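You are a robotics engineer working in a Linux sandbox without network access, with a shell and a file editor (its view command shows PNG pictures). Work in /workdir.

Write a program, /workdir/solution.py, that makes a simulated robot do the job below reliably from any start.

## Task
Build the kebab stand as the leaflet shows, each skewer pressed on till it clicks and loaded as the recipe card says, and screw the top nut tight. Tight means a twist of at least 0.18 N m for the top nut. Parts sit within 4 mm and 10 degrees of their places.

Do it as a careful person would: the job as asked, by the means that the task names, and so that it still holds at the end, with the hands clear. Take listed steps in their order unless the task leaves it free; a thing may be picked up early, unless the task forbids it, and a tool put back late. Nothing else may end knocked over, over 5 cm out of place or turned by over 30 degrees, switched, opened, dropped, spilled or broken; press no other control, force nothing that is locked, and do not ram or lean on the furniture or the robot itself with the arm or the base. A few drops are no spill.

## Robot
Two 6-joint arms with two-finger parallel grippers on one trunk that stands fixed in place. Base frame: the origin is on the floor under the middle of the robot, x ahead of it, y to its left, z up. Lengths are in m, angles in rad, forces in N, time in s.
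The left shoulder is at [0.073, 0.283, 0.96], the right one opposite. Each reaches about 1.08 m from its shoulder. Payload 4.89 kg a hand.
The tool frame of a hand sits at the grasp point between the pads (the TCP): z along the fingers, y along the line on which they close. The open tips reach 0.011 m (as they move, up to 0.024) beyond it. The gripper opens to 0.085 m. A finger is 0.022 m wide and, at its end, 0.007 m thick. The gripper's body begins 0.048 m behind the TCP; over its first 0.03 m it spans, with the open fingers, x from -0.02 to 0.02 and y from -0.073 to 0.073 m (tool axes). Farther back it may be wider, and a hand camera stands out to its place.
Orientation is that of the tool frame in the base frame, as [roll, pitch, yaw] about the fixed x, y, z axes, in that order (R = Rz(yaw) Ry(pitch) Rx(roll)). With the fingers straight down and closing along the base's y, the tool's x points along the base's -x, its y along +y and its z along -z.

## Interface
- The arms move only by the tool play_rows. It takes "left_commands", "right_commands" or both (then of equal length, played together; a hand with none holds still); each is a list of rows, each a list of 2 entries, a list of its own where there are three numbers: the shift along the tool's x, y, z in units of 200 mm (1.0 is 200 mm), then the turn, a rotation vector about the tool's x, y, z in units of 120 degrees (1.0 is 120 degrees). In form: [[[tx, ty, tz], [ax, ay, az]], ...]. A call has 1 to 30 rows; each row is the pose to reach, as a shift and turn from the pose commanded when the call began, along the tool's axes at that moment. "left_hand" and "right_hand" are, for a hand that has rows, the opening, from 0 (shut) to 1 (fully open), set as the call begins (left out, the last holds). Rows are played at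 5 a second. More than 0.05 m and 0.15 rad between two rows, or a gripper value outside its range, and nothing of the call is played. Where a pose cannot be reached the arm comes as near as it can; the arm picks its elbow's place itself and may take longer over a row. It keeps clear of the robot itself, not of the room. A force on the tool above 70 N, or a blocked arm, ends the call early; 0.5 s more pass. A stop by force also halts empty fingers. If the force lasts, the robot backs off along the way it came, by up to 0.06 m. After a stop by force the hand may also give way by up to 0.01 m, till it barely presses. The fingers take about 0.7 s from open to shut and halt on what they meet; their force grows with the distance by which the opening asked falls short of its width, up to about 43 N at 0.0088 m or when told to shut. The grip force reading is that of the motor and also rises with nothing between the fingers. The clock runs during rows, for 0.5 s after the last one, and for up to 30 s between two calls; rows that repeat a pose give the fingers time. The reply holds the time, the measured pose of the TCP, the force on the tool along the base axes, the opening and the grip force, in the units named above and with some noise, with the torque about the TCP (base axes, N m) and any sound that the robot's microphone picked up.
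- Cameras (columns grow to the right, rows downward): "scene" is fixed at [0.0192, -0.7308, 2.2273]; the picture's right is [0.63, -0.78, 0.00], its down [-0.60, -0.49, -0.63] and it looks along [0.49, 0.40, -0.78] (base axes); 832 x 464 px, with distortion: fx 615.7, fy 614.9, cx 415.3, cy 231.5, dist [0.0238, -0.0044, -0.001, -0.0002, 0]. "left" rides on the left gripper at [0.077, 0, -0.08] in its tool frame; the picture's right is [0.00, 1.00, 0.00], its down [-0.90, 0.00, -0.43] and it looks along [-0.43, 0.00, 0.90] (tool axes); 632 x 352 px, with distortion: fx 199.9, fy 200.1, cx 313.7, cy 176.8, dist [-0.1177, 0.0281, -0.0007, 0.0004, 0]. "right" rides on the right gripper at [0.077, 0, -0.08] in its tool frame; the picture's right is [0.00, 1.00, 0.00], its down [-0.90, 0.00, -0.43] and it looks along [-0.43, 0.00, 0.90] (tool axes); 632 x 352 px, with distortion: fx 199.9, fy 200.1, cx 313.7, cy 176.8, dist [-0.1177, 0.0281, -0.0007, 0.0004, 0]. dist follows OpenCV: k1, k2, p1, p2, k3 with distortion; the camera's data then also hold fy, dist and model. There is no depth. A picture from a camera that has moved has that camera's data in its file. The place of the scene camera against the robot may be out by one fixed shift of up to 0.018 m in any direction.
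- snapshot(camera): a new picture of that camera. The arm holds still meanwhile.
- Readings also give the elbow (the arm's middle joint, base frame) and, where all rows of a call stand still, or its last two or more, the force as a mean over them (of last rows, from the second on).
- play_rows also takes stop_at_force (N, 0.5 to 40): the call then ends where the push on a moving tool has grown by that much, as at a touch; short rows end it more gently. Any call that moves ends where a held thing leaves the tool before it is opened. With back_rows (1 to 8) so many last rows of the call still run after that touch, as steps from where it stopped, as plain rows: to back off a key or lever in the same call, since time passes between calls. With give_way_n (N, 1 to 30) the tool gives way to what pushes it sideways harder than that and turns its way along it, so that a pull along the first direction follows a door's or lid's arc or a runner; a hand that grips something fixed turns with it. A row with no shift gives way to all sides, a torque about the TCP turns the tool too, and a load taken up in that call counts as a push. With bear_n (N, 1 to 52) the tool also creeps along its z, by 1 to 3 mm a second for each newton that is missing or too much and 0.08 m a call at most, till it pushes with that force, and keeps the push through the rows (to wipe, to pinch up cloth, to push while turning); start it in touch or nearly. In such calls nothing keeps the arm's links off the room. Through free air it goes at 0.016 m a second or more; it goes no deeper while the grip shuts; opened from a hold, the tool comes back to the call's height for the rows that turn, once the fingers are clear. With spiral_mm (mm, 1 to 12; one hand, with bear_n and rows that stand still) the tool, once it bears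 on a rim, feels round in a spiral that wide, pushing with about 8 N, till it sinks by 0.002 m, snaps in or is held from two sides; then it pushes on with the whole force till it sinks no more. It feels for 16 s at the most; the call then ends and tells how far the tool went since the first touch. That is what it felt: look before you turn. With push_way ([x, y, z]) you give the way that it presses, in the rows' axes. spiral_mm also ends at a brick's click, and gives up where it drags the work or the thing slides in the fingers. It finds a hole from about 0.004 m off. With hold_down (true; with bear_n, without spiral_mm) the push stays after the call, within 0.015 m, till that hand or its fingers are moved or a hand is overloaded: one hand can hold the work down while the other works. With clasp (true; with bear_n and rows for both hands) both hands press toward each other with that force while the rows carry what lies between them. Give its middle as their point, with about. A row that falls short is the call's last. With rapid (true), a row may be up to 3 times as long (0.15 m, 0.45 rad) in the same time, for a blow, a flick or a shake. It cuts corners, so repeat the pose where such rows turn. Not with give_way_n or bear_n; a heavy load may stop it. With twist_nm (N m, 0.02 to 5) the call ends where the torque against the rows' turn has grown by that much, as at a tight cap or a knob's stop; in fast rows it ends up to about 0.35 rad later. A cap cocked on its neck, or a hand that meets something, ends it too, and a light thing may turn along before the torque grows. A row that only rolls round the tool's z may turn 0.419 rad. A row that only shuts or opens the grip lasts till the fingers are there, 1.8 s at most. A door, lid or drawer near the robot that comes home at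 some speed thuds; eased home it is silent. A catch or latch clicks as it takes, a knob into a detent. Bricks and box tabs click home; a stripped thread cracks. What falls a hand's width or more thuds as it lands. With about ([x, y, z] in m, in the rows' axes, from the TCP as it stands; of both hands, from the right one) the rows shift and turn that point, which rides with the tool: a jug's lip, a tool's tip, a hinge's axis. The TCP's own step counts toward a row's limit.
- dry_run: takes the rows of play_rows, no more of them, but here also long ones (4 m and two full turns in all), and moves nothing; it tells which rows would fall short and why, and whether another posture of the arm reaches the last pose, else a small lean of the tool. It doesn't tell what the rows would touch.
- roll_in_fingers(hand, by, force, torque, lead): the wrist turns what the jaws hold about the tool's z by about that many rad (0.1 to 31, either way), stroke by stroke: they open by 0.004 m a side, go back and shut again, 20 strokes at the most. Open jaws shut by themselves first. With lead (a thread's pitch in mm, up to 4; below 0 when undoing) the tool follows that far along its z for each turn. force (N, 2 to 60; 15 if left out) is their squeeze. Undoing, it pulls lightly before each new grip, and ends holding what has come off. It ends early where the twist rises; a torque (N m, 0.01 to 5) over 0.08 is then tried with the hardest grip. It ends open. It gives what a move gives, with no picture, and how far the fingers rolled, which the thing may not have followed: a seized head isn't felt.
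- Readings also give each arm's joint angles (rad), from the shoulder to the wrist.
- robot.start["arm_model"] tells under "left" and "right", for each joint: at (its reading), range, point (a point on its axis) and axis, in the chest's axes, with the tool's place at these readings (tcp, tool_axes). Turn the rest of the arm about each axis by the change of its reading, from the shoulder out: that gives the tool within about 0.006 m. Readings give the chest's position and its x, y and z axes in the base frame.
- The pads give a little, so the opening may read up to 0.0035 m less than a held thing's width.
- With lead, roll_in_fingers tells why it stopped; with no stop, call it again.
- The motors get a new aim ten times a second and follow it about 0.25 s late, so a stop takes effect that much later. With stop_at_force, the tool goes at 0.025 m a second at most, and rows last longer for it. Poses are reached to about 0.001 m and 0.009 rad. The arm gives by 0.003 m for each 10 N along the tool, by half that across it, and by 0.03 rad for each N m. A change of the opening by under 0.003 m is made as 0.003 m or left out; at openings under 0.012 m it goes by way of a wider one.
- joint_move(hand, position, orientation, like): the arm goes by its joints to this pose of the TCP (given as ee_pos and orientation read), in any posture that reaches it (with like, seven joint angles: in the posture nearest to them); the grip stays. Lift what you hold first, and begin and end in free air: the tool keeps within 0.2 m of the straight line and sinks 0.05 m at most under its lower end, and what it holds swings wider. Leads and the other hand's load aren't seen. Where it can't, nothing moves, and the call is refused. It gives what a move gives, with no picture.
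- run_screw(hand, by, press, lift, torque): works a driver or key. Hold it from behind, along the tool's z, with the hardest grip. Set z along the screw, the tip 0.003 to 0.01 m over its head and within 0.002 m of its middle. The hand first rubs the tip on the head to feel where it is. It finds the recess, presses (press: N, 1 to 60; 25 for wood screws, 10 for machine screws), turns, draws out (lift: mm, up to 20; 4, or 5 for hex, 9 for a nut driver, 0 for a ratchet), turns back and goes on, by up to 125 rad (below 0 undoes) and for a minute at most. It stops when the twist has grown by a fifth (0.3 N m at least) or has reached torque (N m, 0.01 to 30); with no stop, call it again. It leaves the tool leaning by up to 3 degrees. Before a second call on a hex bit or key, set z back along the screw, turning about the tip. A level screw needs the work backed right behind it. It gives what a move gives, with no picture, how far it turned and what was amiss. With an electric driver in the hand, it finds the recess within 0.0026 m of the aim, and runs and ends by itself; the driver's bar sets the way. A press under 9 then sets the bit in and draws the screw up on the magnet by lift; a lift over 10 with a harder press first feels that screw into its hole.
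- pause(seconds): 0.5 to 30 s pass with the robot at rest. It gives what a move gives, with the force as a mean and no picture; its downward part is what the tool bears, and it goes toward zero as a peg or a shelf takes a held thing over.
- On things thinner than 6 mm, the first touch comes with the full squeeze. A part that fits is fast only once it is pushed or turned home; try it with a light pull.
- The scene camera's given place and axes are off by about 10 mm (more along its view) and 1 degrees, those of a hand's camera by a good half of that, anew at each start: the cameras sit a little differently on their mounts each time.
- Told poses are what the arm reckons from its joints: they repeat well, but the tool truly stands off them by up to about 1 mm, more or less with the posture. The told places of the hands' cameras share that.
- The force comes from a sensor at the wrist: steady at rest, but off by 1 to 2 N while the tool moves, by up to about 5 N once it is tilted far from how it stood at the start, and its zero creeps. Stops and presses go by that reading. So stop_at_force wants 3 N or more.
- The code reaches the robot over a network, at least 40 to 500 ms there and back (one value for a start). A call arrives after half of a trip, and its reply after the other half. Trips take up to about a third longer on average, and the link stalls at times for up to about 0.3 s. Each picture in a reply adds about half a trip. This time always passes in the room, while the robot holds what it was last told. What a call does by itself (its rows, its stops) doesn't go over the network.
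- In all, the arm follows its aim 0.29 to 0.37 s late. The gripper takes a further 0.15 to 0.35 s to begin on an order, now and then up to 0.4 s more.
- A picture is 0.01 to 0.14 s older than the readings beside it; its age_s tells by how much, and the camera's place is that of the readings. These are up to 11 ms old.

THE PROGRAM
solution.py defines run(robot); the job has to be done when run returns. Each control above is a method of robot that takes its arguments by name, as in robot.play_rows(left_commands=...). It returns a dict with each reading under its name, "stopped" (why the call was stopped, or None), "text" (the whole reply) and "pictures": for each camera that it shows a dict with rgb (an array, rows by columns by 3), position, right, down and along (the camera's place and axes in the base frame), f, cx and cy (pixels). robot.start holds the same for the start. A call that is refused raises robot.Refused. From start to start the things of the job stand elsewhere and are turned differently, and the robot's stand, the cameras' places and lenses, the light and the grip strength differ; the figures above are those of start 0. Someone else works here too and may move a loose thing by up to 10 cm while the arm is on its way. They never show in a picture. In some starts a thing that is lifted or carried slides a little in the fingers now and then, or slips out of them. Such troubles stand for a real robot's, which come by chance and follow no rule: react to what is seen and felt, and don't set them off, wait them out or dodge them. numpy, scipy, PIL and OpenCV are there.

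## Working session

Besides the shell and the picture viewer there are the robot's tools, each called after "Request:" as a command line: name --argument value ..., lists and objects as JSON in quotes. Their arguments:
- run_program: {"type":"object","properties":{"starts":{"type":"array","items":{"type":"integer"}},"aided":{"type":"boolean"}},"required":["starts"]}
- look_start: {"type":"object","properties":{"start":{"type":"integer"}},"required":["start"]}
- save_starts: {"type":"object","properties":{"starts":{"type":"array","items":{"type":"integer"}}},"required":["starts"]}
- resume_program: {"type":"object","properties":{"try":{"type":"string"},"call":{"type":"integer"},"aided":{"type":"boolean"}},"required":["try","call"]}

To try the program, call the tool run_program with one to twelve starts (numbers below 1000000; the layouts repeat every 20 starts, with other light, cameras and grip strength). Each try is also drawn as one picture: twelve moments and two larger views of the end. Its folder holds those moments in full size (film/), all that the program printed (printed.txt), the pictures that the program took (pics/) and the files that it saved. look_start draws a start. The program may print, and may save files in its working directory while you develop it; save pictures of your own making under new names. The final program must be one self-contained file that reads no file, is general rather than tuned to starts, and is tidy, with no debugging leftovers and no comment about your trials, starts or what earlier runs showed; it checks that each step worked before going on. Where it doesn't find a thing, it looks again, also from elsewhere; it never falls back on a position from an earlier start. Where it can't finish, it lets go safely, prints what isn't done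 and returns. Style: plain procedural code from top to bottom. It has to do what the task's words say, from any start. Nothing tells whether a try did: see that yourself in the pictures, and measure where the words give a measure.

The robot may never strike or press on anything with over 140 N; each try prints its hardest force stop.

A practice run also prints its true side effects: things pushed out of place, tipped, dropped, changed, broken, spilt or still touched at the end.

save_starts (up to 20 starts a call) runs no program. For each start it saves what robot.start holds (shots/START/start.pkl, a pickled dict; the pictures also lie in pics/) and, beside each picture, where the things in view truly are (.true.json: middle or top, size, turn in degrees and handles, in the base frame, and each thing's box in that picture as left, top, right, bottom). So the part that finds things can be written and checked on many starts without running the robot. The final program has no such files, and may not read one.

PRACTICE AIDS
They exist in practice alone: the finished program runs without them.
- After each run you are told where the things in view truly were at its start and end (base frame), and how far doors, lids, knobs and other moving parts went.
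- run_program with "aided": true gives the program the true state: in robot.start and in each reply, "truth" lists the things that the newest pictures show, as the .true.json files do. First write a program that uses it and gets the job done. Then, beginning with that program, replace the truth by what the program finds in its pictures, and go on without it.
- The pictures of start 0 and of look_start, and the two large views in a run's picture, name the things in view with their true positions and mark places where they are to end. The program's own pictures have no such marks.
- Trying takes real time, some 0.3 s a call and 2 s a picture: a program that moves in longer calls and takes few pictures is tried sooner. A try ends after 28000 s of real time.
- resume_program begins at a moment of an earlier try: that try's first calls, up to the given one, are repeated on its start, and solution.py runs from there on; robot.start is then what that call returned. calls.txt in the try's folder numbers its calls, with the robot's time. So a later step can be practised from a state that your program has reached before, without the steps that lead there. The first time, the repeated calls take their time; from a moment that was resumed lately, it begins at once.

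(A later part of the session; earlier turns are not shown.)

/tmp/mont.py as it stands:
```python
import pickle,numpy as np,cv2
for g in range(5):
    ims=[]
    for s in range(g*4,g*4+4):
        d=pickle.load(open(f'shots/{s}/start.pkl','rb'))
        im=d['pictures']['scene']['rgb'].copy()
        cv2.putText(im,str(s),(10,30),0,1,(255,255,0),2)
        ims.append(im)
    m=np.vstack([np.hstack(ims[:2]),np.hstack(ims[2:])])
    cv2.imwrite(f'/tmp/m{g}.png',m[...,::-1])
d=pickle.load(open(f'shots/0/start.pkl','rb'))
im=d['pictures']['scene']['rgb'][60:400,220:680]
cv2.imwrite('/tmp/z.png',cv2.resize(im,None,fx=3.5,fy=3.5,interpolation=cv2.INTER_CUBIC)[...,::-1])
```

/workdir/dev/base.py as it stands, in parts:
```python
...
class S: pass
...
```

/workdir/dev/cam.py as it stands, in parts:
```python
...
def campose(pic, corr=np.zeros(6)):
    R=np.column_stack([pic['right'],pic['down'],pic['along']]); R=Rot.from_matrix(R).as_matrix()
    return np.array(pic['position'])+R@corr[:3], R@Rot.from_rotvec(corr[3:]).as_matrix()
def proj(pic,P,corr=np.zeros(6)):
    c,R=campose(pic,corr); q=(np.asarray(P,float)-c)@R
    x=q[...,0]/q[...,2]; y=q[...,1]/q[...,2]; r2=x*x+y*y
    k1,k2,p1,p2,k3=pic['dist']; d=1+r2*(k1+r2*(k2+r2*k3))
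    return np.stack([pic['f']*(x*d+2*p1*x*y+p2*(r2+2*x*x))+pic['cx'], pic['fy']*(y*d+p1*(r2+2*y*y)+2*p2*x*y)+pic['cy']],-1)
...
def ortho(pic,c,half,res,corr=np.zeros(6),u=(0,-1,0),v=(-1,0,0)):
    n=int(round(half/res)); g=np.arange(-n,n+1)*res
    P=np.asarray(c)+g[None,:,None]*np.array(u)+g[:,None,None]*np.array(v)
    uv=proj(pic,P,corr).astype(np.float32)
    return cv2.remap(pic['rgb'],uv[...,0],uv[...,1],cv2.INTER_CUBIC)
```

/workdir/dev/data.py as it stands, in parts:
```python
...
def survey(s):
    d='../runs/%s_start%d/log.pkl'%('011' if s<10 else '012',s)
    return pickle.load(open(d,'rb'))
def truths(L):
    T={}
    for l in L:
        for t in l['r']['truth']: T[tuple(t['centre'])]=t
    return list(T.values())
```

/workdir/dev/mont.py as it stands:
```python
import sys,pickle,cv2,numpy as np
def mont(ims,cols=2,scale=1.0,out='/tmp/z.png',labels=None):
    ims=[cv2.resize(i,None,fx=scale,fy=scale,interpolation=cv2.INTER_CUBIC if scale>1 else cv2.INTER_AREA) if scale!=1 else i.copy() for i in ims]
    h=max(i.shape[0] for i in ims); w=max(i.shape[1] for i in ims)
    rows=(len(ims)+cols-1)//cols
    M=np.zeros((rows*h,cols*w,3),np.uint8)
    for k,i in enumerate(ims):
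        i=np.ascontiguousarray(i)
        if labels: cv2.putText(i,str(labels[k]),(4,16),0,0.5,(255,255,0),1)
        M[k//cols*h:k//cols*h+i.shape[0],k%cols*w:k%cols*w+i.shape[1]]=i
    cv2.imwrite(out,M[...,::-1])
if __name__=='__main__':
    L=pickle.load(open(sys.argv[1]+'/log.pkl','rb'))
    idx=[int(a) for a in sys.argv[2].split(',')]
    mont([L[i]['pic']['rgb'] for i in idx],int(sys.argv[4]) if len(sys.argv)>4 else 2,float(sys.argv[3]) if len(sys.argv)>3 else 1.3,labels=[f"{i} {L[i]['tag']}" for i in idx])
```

View /tmp/z.png

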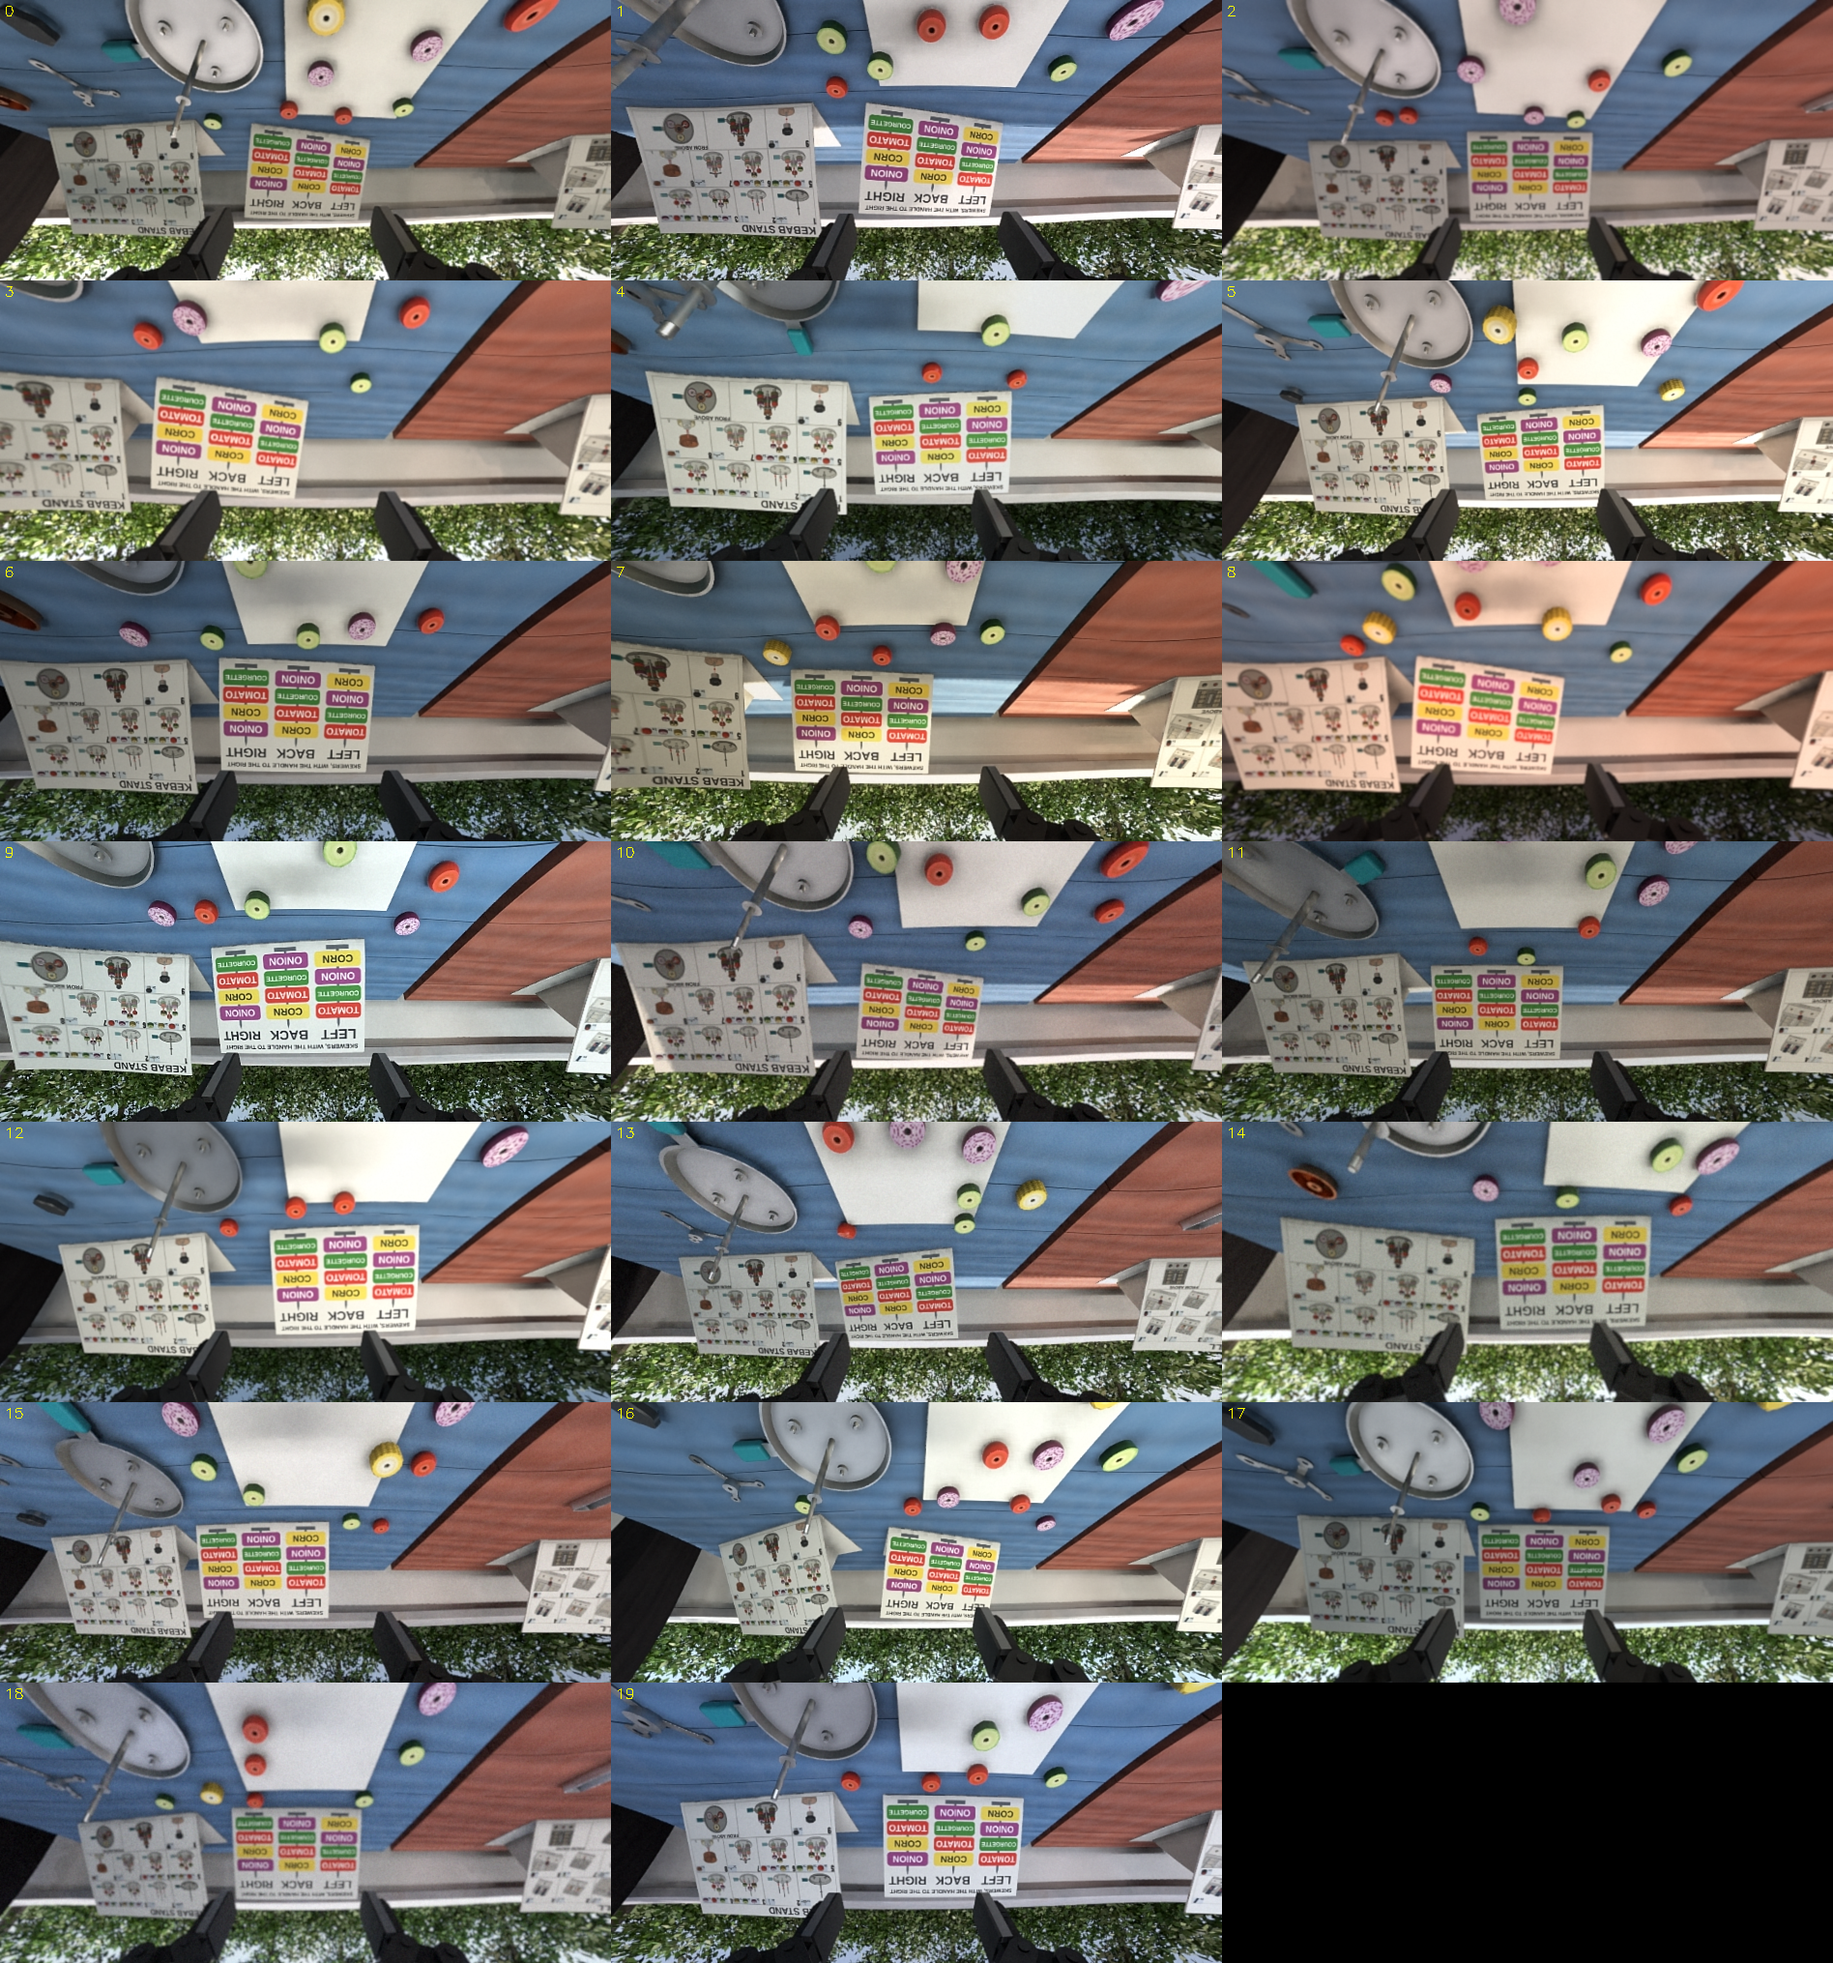

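```bash
cd /workdir/dev; cat > d1.py <<'EOF'
from cam import *; from data import *
import matplotlib
EOF
python -c "import matplotlib; print(matplotlib.__version__)"; cat > d1.py <<'EOF'
from cam import *; from data import *
xs=np.arange(1.25,0.5,-0.002); ys=np.arange(0.7,-0.8,-0.002)
def orth(p,z):
    P=np.stack(np.broadcast_arrays(xs[:,None],ys[None,:],z),-1)
    c,R=campose(p); q=(P-c)@R
    uv=proj(p,P).astype(np.float32)
    ok=(q[...,2]>0.05)&(np.hypot(q[...,0],q[...,1])<2.0*q[...,2])&(uv[...,0]>1)&(uv[...,0]<630)&(uv[...,1]>1)&(uv[...,1]<350)
    ok&=~((uv[...,1]>210)&(abs(abs(uv[...,0]-316)-75)<20+(uv[...,1]-210)*1.2))
    return cv2.remap(p['rgb'],uv[...,0],uv[...,1],cv2.INTER_LINEAR).astype(np.float32),ok,np.linalg.norm(P-c,axis=-1)
ims=[]
for s in (0,8,13,16,4,18):
    L=survey(s); S=[]
    for l in L:
        o,ok,d=orth(l['pic'],0.75); o[~ok|(d>0.6)]=np.nan; S.append(o)
    import warnings; warnings.simplefilter('ignore')
    ims.append(np.nan_to_num(np.nanmedian(S,0)).astype(np.uint8))
mont(ims,2,1.2)
EOF
python d1.py
```

```text
Traceback (most recent call last):
  File "<string>", line 1, in <module>
    import matplotlib; print(matplotlib.__version__)
    ^^^^^^^^^^^^^^^^^
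ModuleNotFoundError: No module named 'matplotlib'
```

View /tmp/z.png

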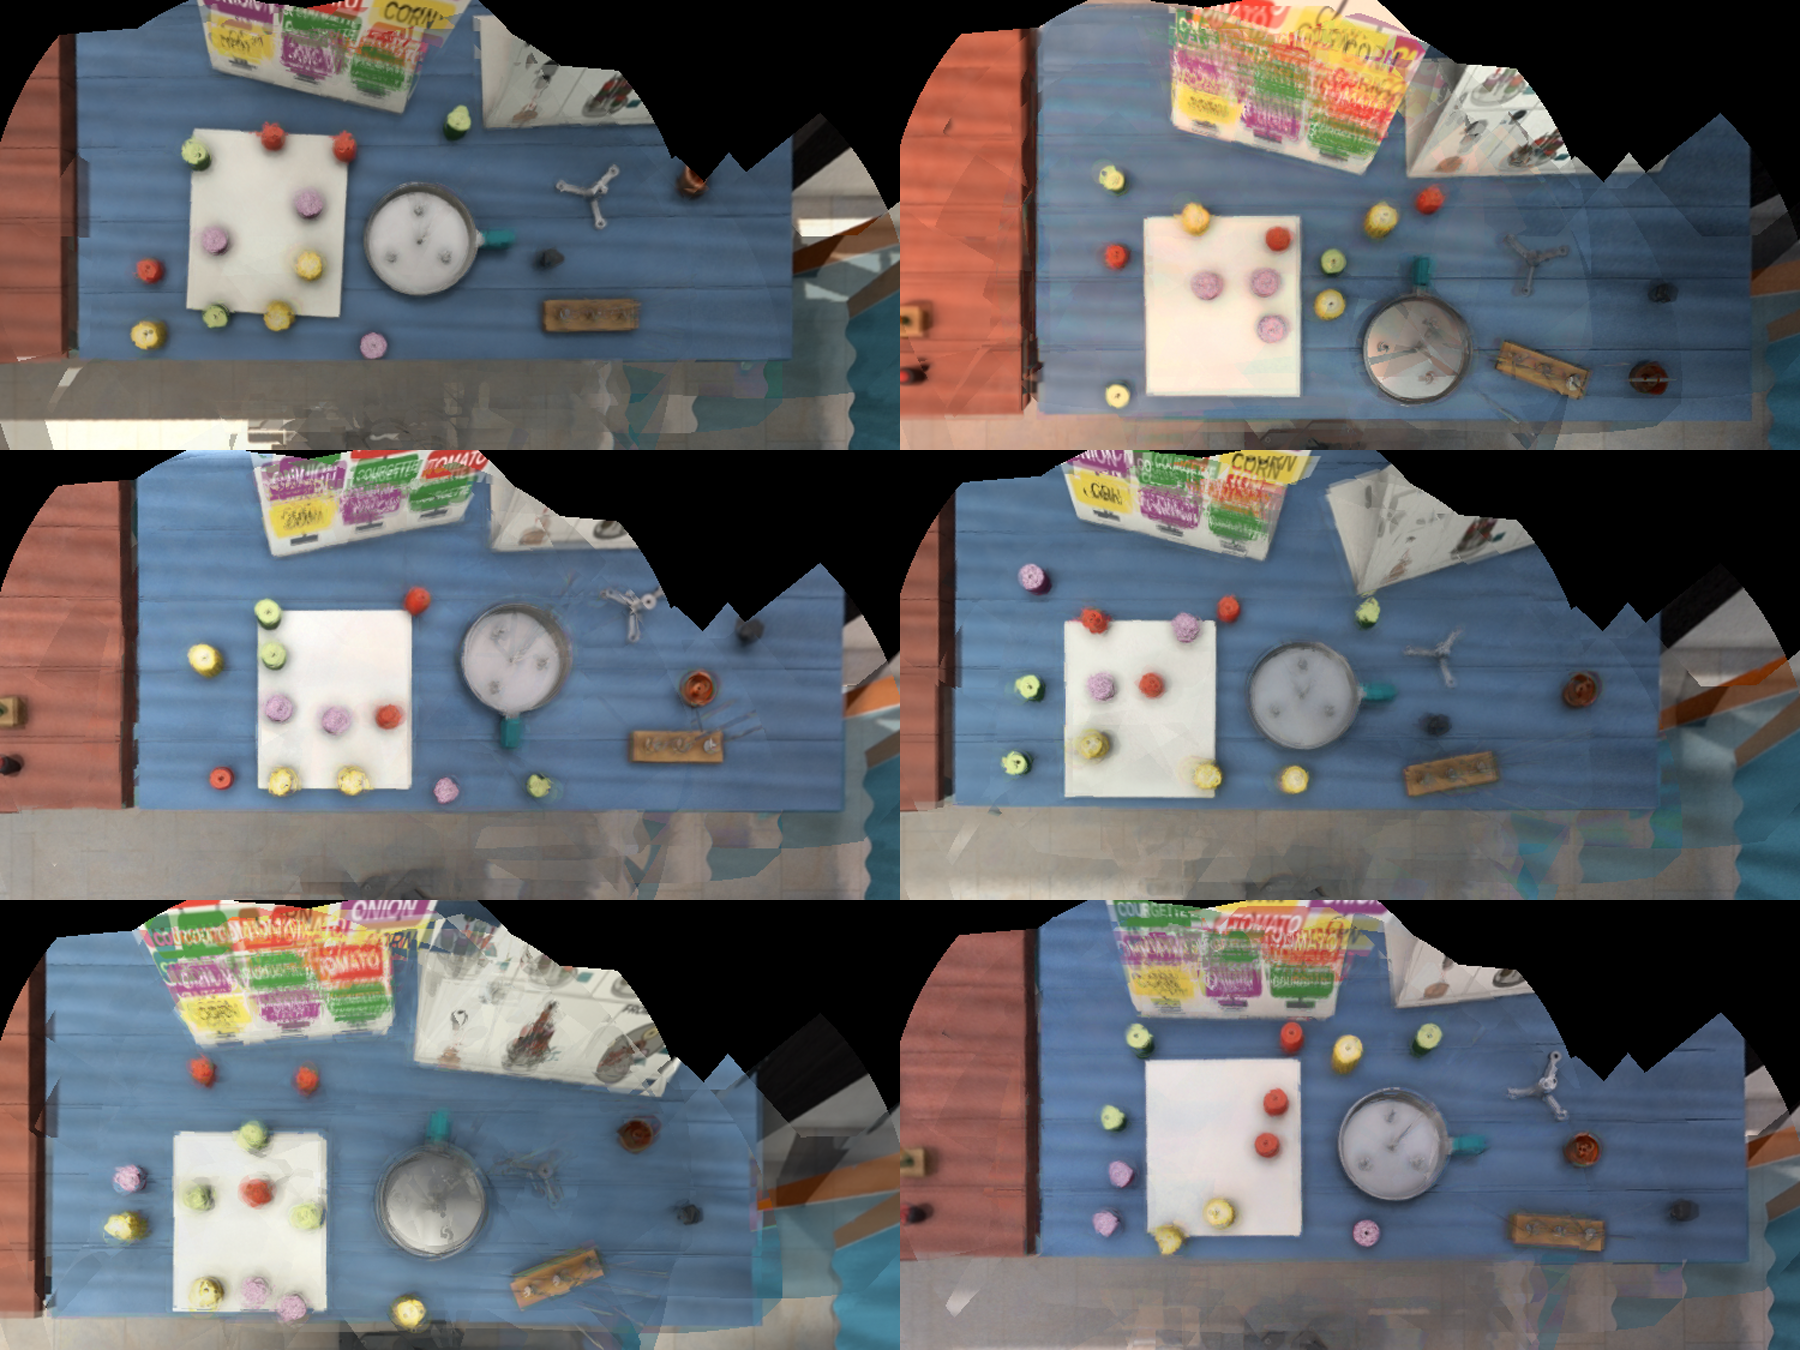

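```bash
cd /workdir/dev; cat > d2.py <<'EOF'
from cam import *; from data import *
import collections
st=collections.defaultdict(list)
for s in range(20):
    L=survey(s); T=truths(L)
    for cam in ('right','left'):
        acc=collections.defaultdict(list)
        for l in L:
            if l['cam']!=cam: continue
            p=l['pic']; im=p['rgb'].astype(float)
            hsv=cv2.cvtColor(p['rgb'],cv2.COLOR_RGB2HSV_FULL)
            blue=(abs(hsv[...,0]*360/256-213)<12)&(hsv[...,1]>60)
            acc['table'].append(np.median(im[blue],0))
            for t in T:
                n=t['name'].split()[0]
                c,R=campose(p)
                if n in('corn','onion','tomato','courgette'):
                    if t['tilt']>2: continue
                    P=np.array([*t['centre'][:2],t['foot_top_z'][1]]); r=0.014
                elif n=='kebab':
                    a=np.radians(t['yaw']); P=np.array([*(t['centre'][:2]+0.1*np.array([np.cos(a),np.sin(a)])),0.76]); r=0.003; n='handle'
                elif n=='butter': P=np.array([*t['centre'][:2],0.755]); r=0.02
                else: continue
                d=P-c
                if d@R[:,2]<0.05 or -d[2]/np.linalg.norm(d)<0.6: continue
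                a=np.arange(16)*np.pi/8
                uv=proj(p,P+r*np.c_[np.cos(a),np.sin(a),0*a])
                if uv.min()<3 or uv[:,0].max()>628 or uv[:,1].max()>210: continue
                acc[n].append(np.median(im[uv[:,1].round().astype(int),uv[:,0].round().astype(int)],0))
        tb=np.median(acc['table'],0)
        for n,v in acc.items():
            for x in v: st[n].append((s,cam=='left',*x,*tb))
def hs(x):
    h=cv2.cvtColor((x/255).astype(np.float32)[None],cv2.COLOR_RGB2HSV)[0]; return h
for n,v in st.items():
    v=np.array(v); h=hs(v[:,2:5]); 
    if n in('tomato','butter'): h[:,0]=(h[:,0]+180)%360-180
    print(n,len(v),'H',np.percentile(h[:,0],[0,2,50,98,100]).round(),'S',np.percentile(h[:,1],[0,2,50,98,100]).round(2),'V',np.percentile(h[:,2],[0,2,50,98,100]).round(2))
    h=hs(v[:,2:5]/v[:,5:8]*np.array([75,105,145]))
    if n in('tomato','butter'): h[:,0]=(h[:,0]+180)%360-180
    print('   norm   ','H',np.percentile(h[:,0],[0,2,50,98,100]).round(),'S',np.percentile(h[:,1],[0,2,50,98,100]).round(2),'V',np.percentile(h[:,2],[0,2,50,98,100]).round(2))
EOF
python d2.py
```

```text
Traceback (most recent call last):
  File "/workdir/dev/d2.py", line 12, in <module>
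    blue=(abs(hsv[...,0]*360/256-213)<12)&(hsv[...,1]>60)
              ~~~~~~~~~~^~~~
OverflowError: Python integer 360 out of bounds for uint8
```

```bash
cd /workdir/dev; sed -i 's/hsv\[...,0\]\*360\/256/hsv[...,0]*1.40625/' d2.py; python d2.py
```

```text
table 340 H [202. 207. 211. 217. 218.] S [0.24 0.28 0.38 0.45 0.46] V [0.35 0.39 0.49 0.64 0.69]
   norm    H [209. 213. 214. 215. 216.] S [0.46 0.47 0.48 0.5  0.6 ] V [0.42 0.49 0.57 0.67 0.77]
handle 153 H [178. 181. 188. 193. 194.] S [0.53 0.55 0.65 0.74 0.82] V [0.24 0.29 0.48 0.67 0.71]
   norm    H [191. 192. 194. 197. 199.] S [0.63 0.64 0.71 0.76 0.84] V [0.29 0.34 0.56 0.68 0.73]
onion 451 H [  0. 213. 325. 355. 359.] S [0.01 0.09 0.17 0.29 0.36] V [0.35 0.52 0.74 1.   1.  ]
   norm    H [215. 229. 265. 282. 305.] S [0.08 0.14 0.19 0.25 0.47] V [0.33 0.57 0.78 1.   1.26]
corn 365 H [ 30.  36.  47.  60. 224.] S [0.01 0.12 0.32 0.51 0.71] V [0.5  0.59 0.89 1.   1.  ]
   norm    H [ 49.  53.  63. 171. 216.] S [0.04 0.08 0.19 0.4  0.63] V [0.49 0.59 0.84 1.04 1.11]
tomato 433 H [-177.  -95.    8.   15.   31.] S [0.05 0.15 0.62 0.74 0.79] V [0.32 0.43 0.75 0.98 1.  ]
   norm    H [-160. -132.    6.   11.   19.] S [0.04 0.1  0.54 0.7  0.74] V [0.34 0.43 0.7  0.89 0.95]
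courgette 403 H [ 41.  52.  67. 212. 216.] S [0.06 0.16 0.31 0.38 0.46] V [0.31 0.49 0.79 1.   1.  ]
   norm    H [ 78.  82.  90. 211. 217.] S [0.08 0.11 0.24 0.39 0.47] V [0.38 0.53 0.8  1.   1.04]
butter 49 H [-103.    3.   18.   23.   24.] S [0.04 0.29 0.71 0.93 0.93] V [0.14 0.15 0.3  0.53 0.62]
   norm    H [-138.   -2.   18.   23.   27.] S [0.17 0.2  0.65 0.91 0.91] V [0.15 0.16 0.29 0.49 0.57]
```

```bash
cd /workdir/dev; cat > d3.py <<'EOF'
from cam import *; from data import *
ims=[];lab=[]
for s in range(20):
    L=survey(s); T=truths(L)
    for cam in ('right','left'):
        for kind in ('corn','onion','tomato','courgette','butter','three','upright') if cam=='right' else ('corn','onion','tomato','courgette'):
            best=None
            for l in L:
                if l['cam']!=cam: continue
                p=l['pic']; c,R=campose(p)
                for t in T:
                    if not t['name'].startswith(kind): continue
                    P=np.array([*t['centre'][:2],t['foot_top_z'][1] if kind!='upright' else 0.763]); d=P-c
                    uv=proj(p,P)
                    if d@R[:,2]<0.05 or uv.min()<20 or uv[0]>610 or uv[1]>200: continue
                    q=np.linalg.norm(d)
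                    if best is None or q<best[0]: best=(q,p,P)
            ims.append(ortho(best[1],best[2],0.04,0.001)[:80,:80] if best else np.zeros((80,80,3),np.uint8)); lab.append(s if kind=='corn' else '')
mont(ims,22,1.0,labels=lab)
EOF
python d3.py
```

```text
(no output)
```

View /tmp/z.png

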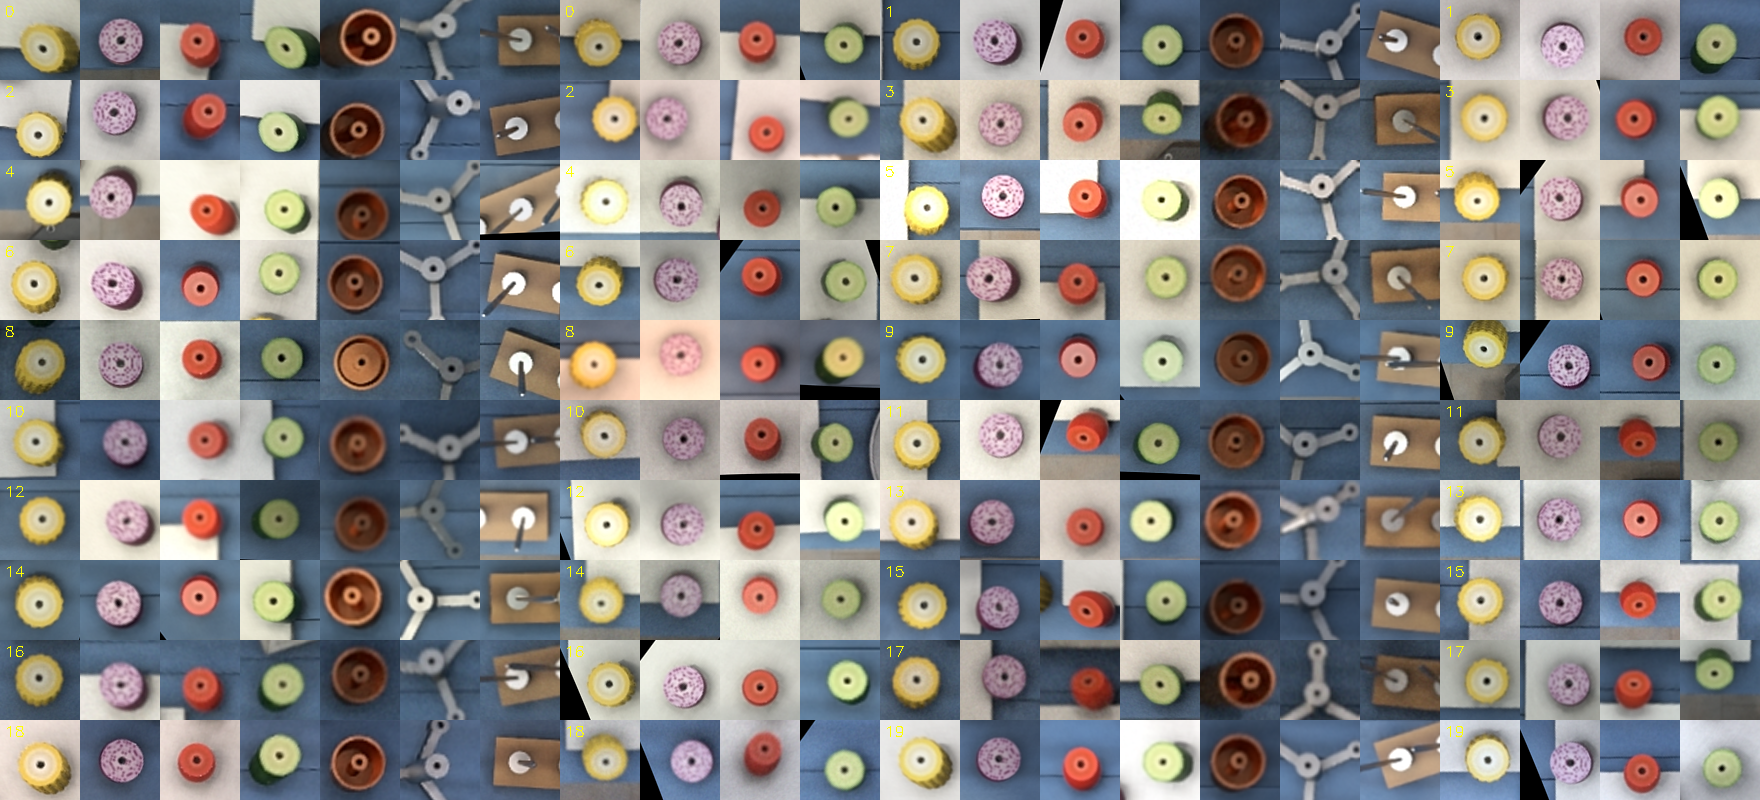

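```bash
cd /workdir/dev; cat > d4.py <<'EOF'
from cam import *; from data import *
g=np.stack(np.meshgrid(np.arange(0.68,1.0,0.005),np.arange(-0.55,0.5,0.005),[0.745]),-1).reshape(-1,3)
for s in range(20):
    L=survey(s)
    for cam in ('right','left'):
        A=[];B=[]
        for l in L:
            if l['cam']!=cam: continue
            p=l['pic']; c,R=campose(p); q=(g-c)@R; uv=proj(p,g)
            ok=(q[:,2]>0.05)&(np.hypot(q[:,0],q[:,1])<1.5*q[:,2])&(uv.min(1)>1)&(uv[:,0]<630)&(uv[:,1]<210)
            px=p['rgb'][uv[ok,1].astype(int),uv[ok,0].astype(int)].astype(float)+1
            rb=np.log(px[:,0]/px[:,2]); gb=np.log(px[:,1]/px[:,2])
            blue=(rb<-0.2)&(gb<-0.08)
            t=np.median(px[blue],0)
            w=(~blue)&(px.min(1)>t[2]*1.05)&(px.max(1)<252)&(abs(rb)<0.4)
            A.append([*np.log(t[:2]/t[2]),t[2]])
            if w.sum()>100: b=np.median(px[w],0); B.append([*np.log(b[:2]/b[2]),b[2]])
        print(s,cam[0],'table',np.mean(A,0).round(2),np.std(A,0).round(2),'white',np.mean(B,0).round(2),np.std(B,0).round(2),'diff',(np.mean(A,0)-np.mean(B,0)).round(2)[:2])
EOF
python d4.py
```

```text
0 r table [ -0.47  -0.21 114.78] [0.01 0.   5.57] white [5.0000e-02 4.0000e-02 1.8367e+02] [1.000e-02 1.000e-02 1.196e+01] diff [-0.52 -0.25]
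0 l table [ -0.43  -0.2  116.5 ] [0.01 0.01 5.07] white [1.00e-01 6.00e-02 1.81e+02] [0.01 0.01 8.63] diff [-0.53 -0.26]
1 r table [ -0.53  -0.26 114.67] [0.02 0.01 7.97] white [2.000e-02 2.000e-02 1.935e+02] [1.00e-02 1.00e-02 2.59e+01] diff [-0.55 -0.28]
1 l table [ -0.5   -0.26 134.88] [0.01 0.01 7.18] white [4.000e-02 1.000e-02 2.005e+02] [0.01 0.   5.72] diff [-0.54 -0.28]
2 r table [ -0.5   -0.25 124.22] [0.01 0.01 9.17] white [3.0000e-02 2.0000e-02 2.0233e+02] [1.000e-02 1.000e-02 1.275e+01] diff [-0.53 -0.26]
2 l table [ -0.4   -0.22 133.12] [2.000e-02 1.000e-02 1.654e+01] white [1.2000e-01 5.0000e-02 1.9175e+02] [1.000e-02 1.000e-02 1.731e+01] diff [-0.52 -0.27]
3 r table [ -0.38  -0.17 113.33] [0.   0.   6.06] white [1.5000e-01 9.0000e-02 1.8022e+02] [1.000e-02 1.000e-02 1.249e+01] diff [-0.53 -0.27]
3 l table [ -0.41  -0.19 139.  ] [1.000e-02 0.000e+00 1.161e+01] white [1.1000e-01 7.0000e-02 2.0138e+02] [1.000e-02 0.000e+00 1.039e+01] diff [-0.52 -0.27]
4 r table [ -0.43  -0.18 143.56] [1.000e-02 1.000e-02 1.259e+01] white [9.0000e-02 8.0000e-02 1.9431e+02] [0.03 0.03 9.86] diff [-0.52 -0.27]
4 l table [ -0.44  -0.19 134.75] [2.00e-02 1.00e-02 1.01e+01] white [7.0000e-02 7.0000e-02 1.9825e+02] [1.000e-02 1.000e-02 1.666e+01] diff [-0.51 -0.26]
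5 r table [ -0.38  -0.17 160.  ] [1.00e-02 1.00e-02 1.01e+01] white [9.00e-02 4.00e-02 1.97e+02] [1.000e-02 1.000e-02 1.336e+01] diff [-0.47 -0.21]
5 l table [ -0.38  -0.17 140.5 ] [0.02 0.01 7.18] white [1.2000e-01 7.0000e-02 1.9594e+02] [1.00e-02 2.00e-02 1.69e+01] diff [-0.5  -0.24]
6 r table [ -0.47  -0.23 118.67] [0.02 0.01 8.06] white [5.0000e-02 4.0000e-02 2.0011e+02] [ 0.05  0.03 19.46] diff [-0.52 -0.27]
6 l table [ -0.46  -0.21 121.25] [0.02 0.01 8.32] white [6.0000e-02 5.0000e-02 1.7938e+02] [0.00e+00 1.00e-02 1.24e+01] diff [-0.52 -0.26]
7 r table [ -0.39  -0.17 117.  ] [0.01 0.   5.94] white [1.3000e-01 9.0000e-02 1.8856e+02] [2.000e-02 1.000e-02 1.198e+01] diff [-0.52 -0.26]
7 l table [ -0.35  -0.14 117.38] [0.01 0.   6.06] white [1.6000e-01 1.2000e-01 1.7775e+02] [0.   0.   9.93] diff [-0.51 -0.26]
8 r table [ -0.48  -0.21 123.  ] [2.000e-02 1.000e-02 1.609e+01] white [6.000e-02 6.000e-02 2.065e+02] [1.0e-02 2.0e-02 1.3e+01] diff [-0.54 -0.26]
8 l table [-2.2000e-01 -1.3000e-01  1.3238e+02] [0.01 0.01 7.36] white [2.4000e-01 6.0000e-02 1.6769e+02] [0.14 0.07 6.17] diff [-0.46 -0.2 ]
9 r table [ -0.53  -0.24 122.11] [0.01 0.01 9.89] white [0.0000e+00 2.0000e-02 2.1089e+02] [1.00e-02 1.00e-02 1.32e+01] diff [-0.54 -0.26]
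9 l table [ -0.57  -0.25 131.12] [1.000e-02 1.000e-02 1.084e+01] white [-2.0000e-02  2.0000e-02  1.9738e+02] [ 0.    0.   14.11] diff [-0.54 -0.27]
10 r table [ -0.54  -0.26 110.22] [0.01 0.01 6.76] white [1.0000e-02 2.0000e-02 1.7411e+02] [1.000e-02 1.000e-02 2.158e+01] diff [-0.55 -0.28]
10 l table [ -0.48  -0.25 118.62] [0.01 0.01 4.77] white [7.0000e-02 4.0000e-02 1.7762e+02] [0.   0.01 8.85] diff [-0.55 -0.29]
11 r table [ -0.45  -0.21 123.17] [0.01 0.01 4.27] white [6.0000e-02 5.0000e-02 2.0511e+02] [3.000e-02 2.000e-02 2.049e+01] diff [-0.52 -0.26]
11 l table [ -0.44  -0.2  105.62] [0.01 0.01 5.87] white [9.0000e-02 7.0000e-02 1.5462e+02] [0.   0.   6.76] diff [-0.53 -0.27]
12 r table [ -0.42  -0.18 134.67] [0.02 0.01 8.64] white [6.0000e-02 5.0000e-02 1.8193e+02] [3.000e-02 2.000e-02 2.452e+01] diff [-0.49 -0.23]
12 l table [ -0.45  -0.2  146.75] [0.02 0.01 9.98] white [7.0000e-02 5.0000e-02 2.1075e+02] [0.01 0.01 7.06] diff [-0.52 -0.26]
13 r table [ -0.43  -0.21 139.67] [0.000e+00 1.000e-02 1.407e+01] white [9.0000e-02 3.0000e-02 2.0267e+02] [0.02 0.02 7.04] diff [-0.51 -0.24]
13 l table [ -0.48  -0.22 161.38] [0.02 0.01 9.87] white [3.0000e-02 3.0000e-02 2.2125e+02] [1.000e-02 1.000e-02 1.307e+01] diff [-0.51 -0.25]
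14 r table [ -0.44  -0.19 124.56] [0.01 0.   6.38] white [8.0000e-02 7.0000e-02 1.8517e+02] [ 0.02  0.02 12.88] diff [-0.52 -0.25]
14 l table [ -0.47  -0.21 114.  ] [1.00e-02 1.00e-02 1.31e+01] white [7.00e-02 6.00e-02 1.83e+02] [1.000e-02 0.000e+00 1.744e+01] diff [-0.54 -0.27]
15 r table [ -0.5   -0.24 123.22] [0.02 0.01 7.3 ] white [5.0000e-02 4.0000e-02 2.1689e+02] [ 0.04  0.04 16.54] diff [-0.54 -0.28]
15 l table [ -0.49  -0.24 150.38] [0.02 0.01 8.73] white [3.0000e-02 2.0000e-02 2.1575e+02] [ 0.    0.   13.49] diff [-0.51 -0.26]
16 r table [ -0.48  -0.23 119.11] [0.02 0.01 6.67] white [2.0000e-02 1.0000e-02 1.8456e+02] [ 0.05  0.03 25.57] diff [-0.51 -0.24]
16 l table [ -0.5   -0.22 129.38] [0.01 0.   5.27] white [4.0000e-02 4.0000e-02 2.0088e+02] [0.0e+00 1.0e-02 1.1e+01] diff [-0.54 -0.27]
17 r table [-0.43 -0.21 99.67] [0.01 0.01 6.46] white [9.0000e-02 5.0000e-02 1.6944e+02] [2.00e-02 1.00e-02 1.29e+01] diff [-0.52 -0.26]
17 l table [ -0.53  -0.25 110.  ] [1.000e-02 1.000e-02 1.221e+01] white [1.0000e-02 2.0000e-02 1.7925e+02] [1.000e-02 1.000e-02 1.935e+01] diff [-0.53 -0.27]
18 r table [ -0.45  -0.25 123.78] [0.01 0.01 5.65] white [9.0000e-02 3.0000e-02 1.9767e+02] [ 0.03  0.02 10.3 ] diff [-0.54 -0.28]
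18 l table [ -0.55  -0.29 143.75] [0.02 0.01 8.67] white [-3.0000e-02 -2.0000e-02  2.1338e+02] [ 0.    0.   11.07] diff [-0.52 -0.27]
19 r table [ -0.51  -0.26 136.67] [0.02 0.01 9.91] white [1.0000e-02 0.0000e+00 1.9778e+02] [3.000e-02 2.000e-02 2.853e+01] diff [-0.52 -0.26]
19 l table [ -0.59  -0.31 145.75] [0.01 0.01 3.73] white [-5.0000e-02 -3.0000e-02  2.1438e+02] [0.01 0.01 9.73] diff [-0.54 -0.28]
```

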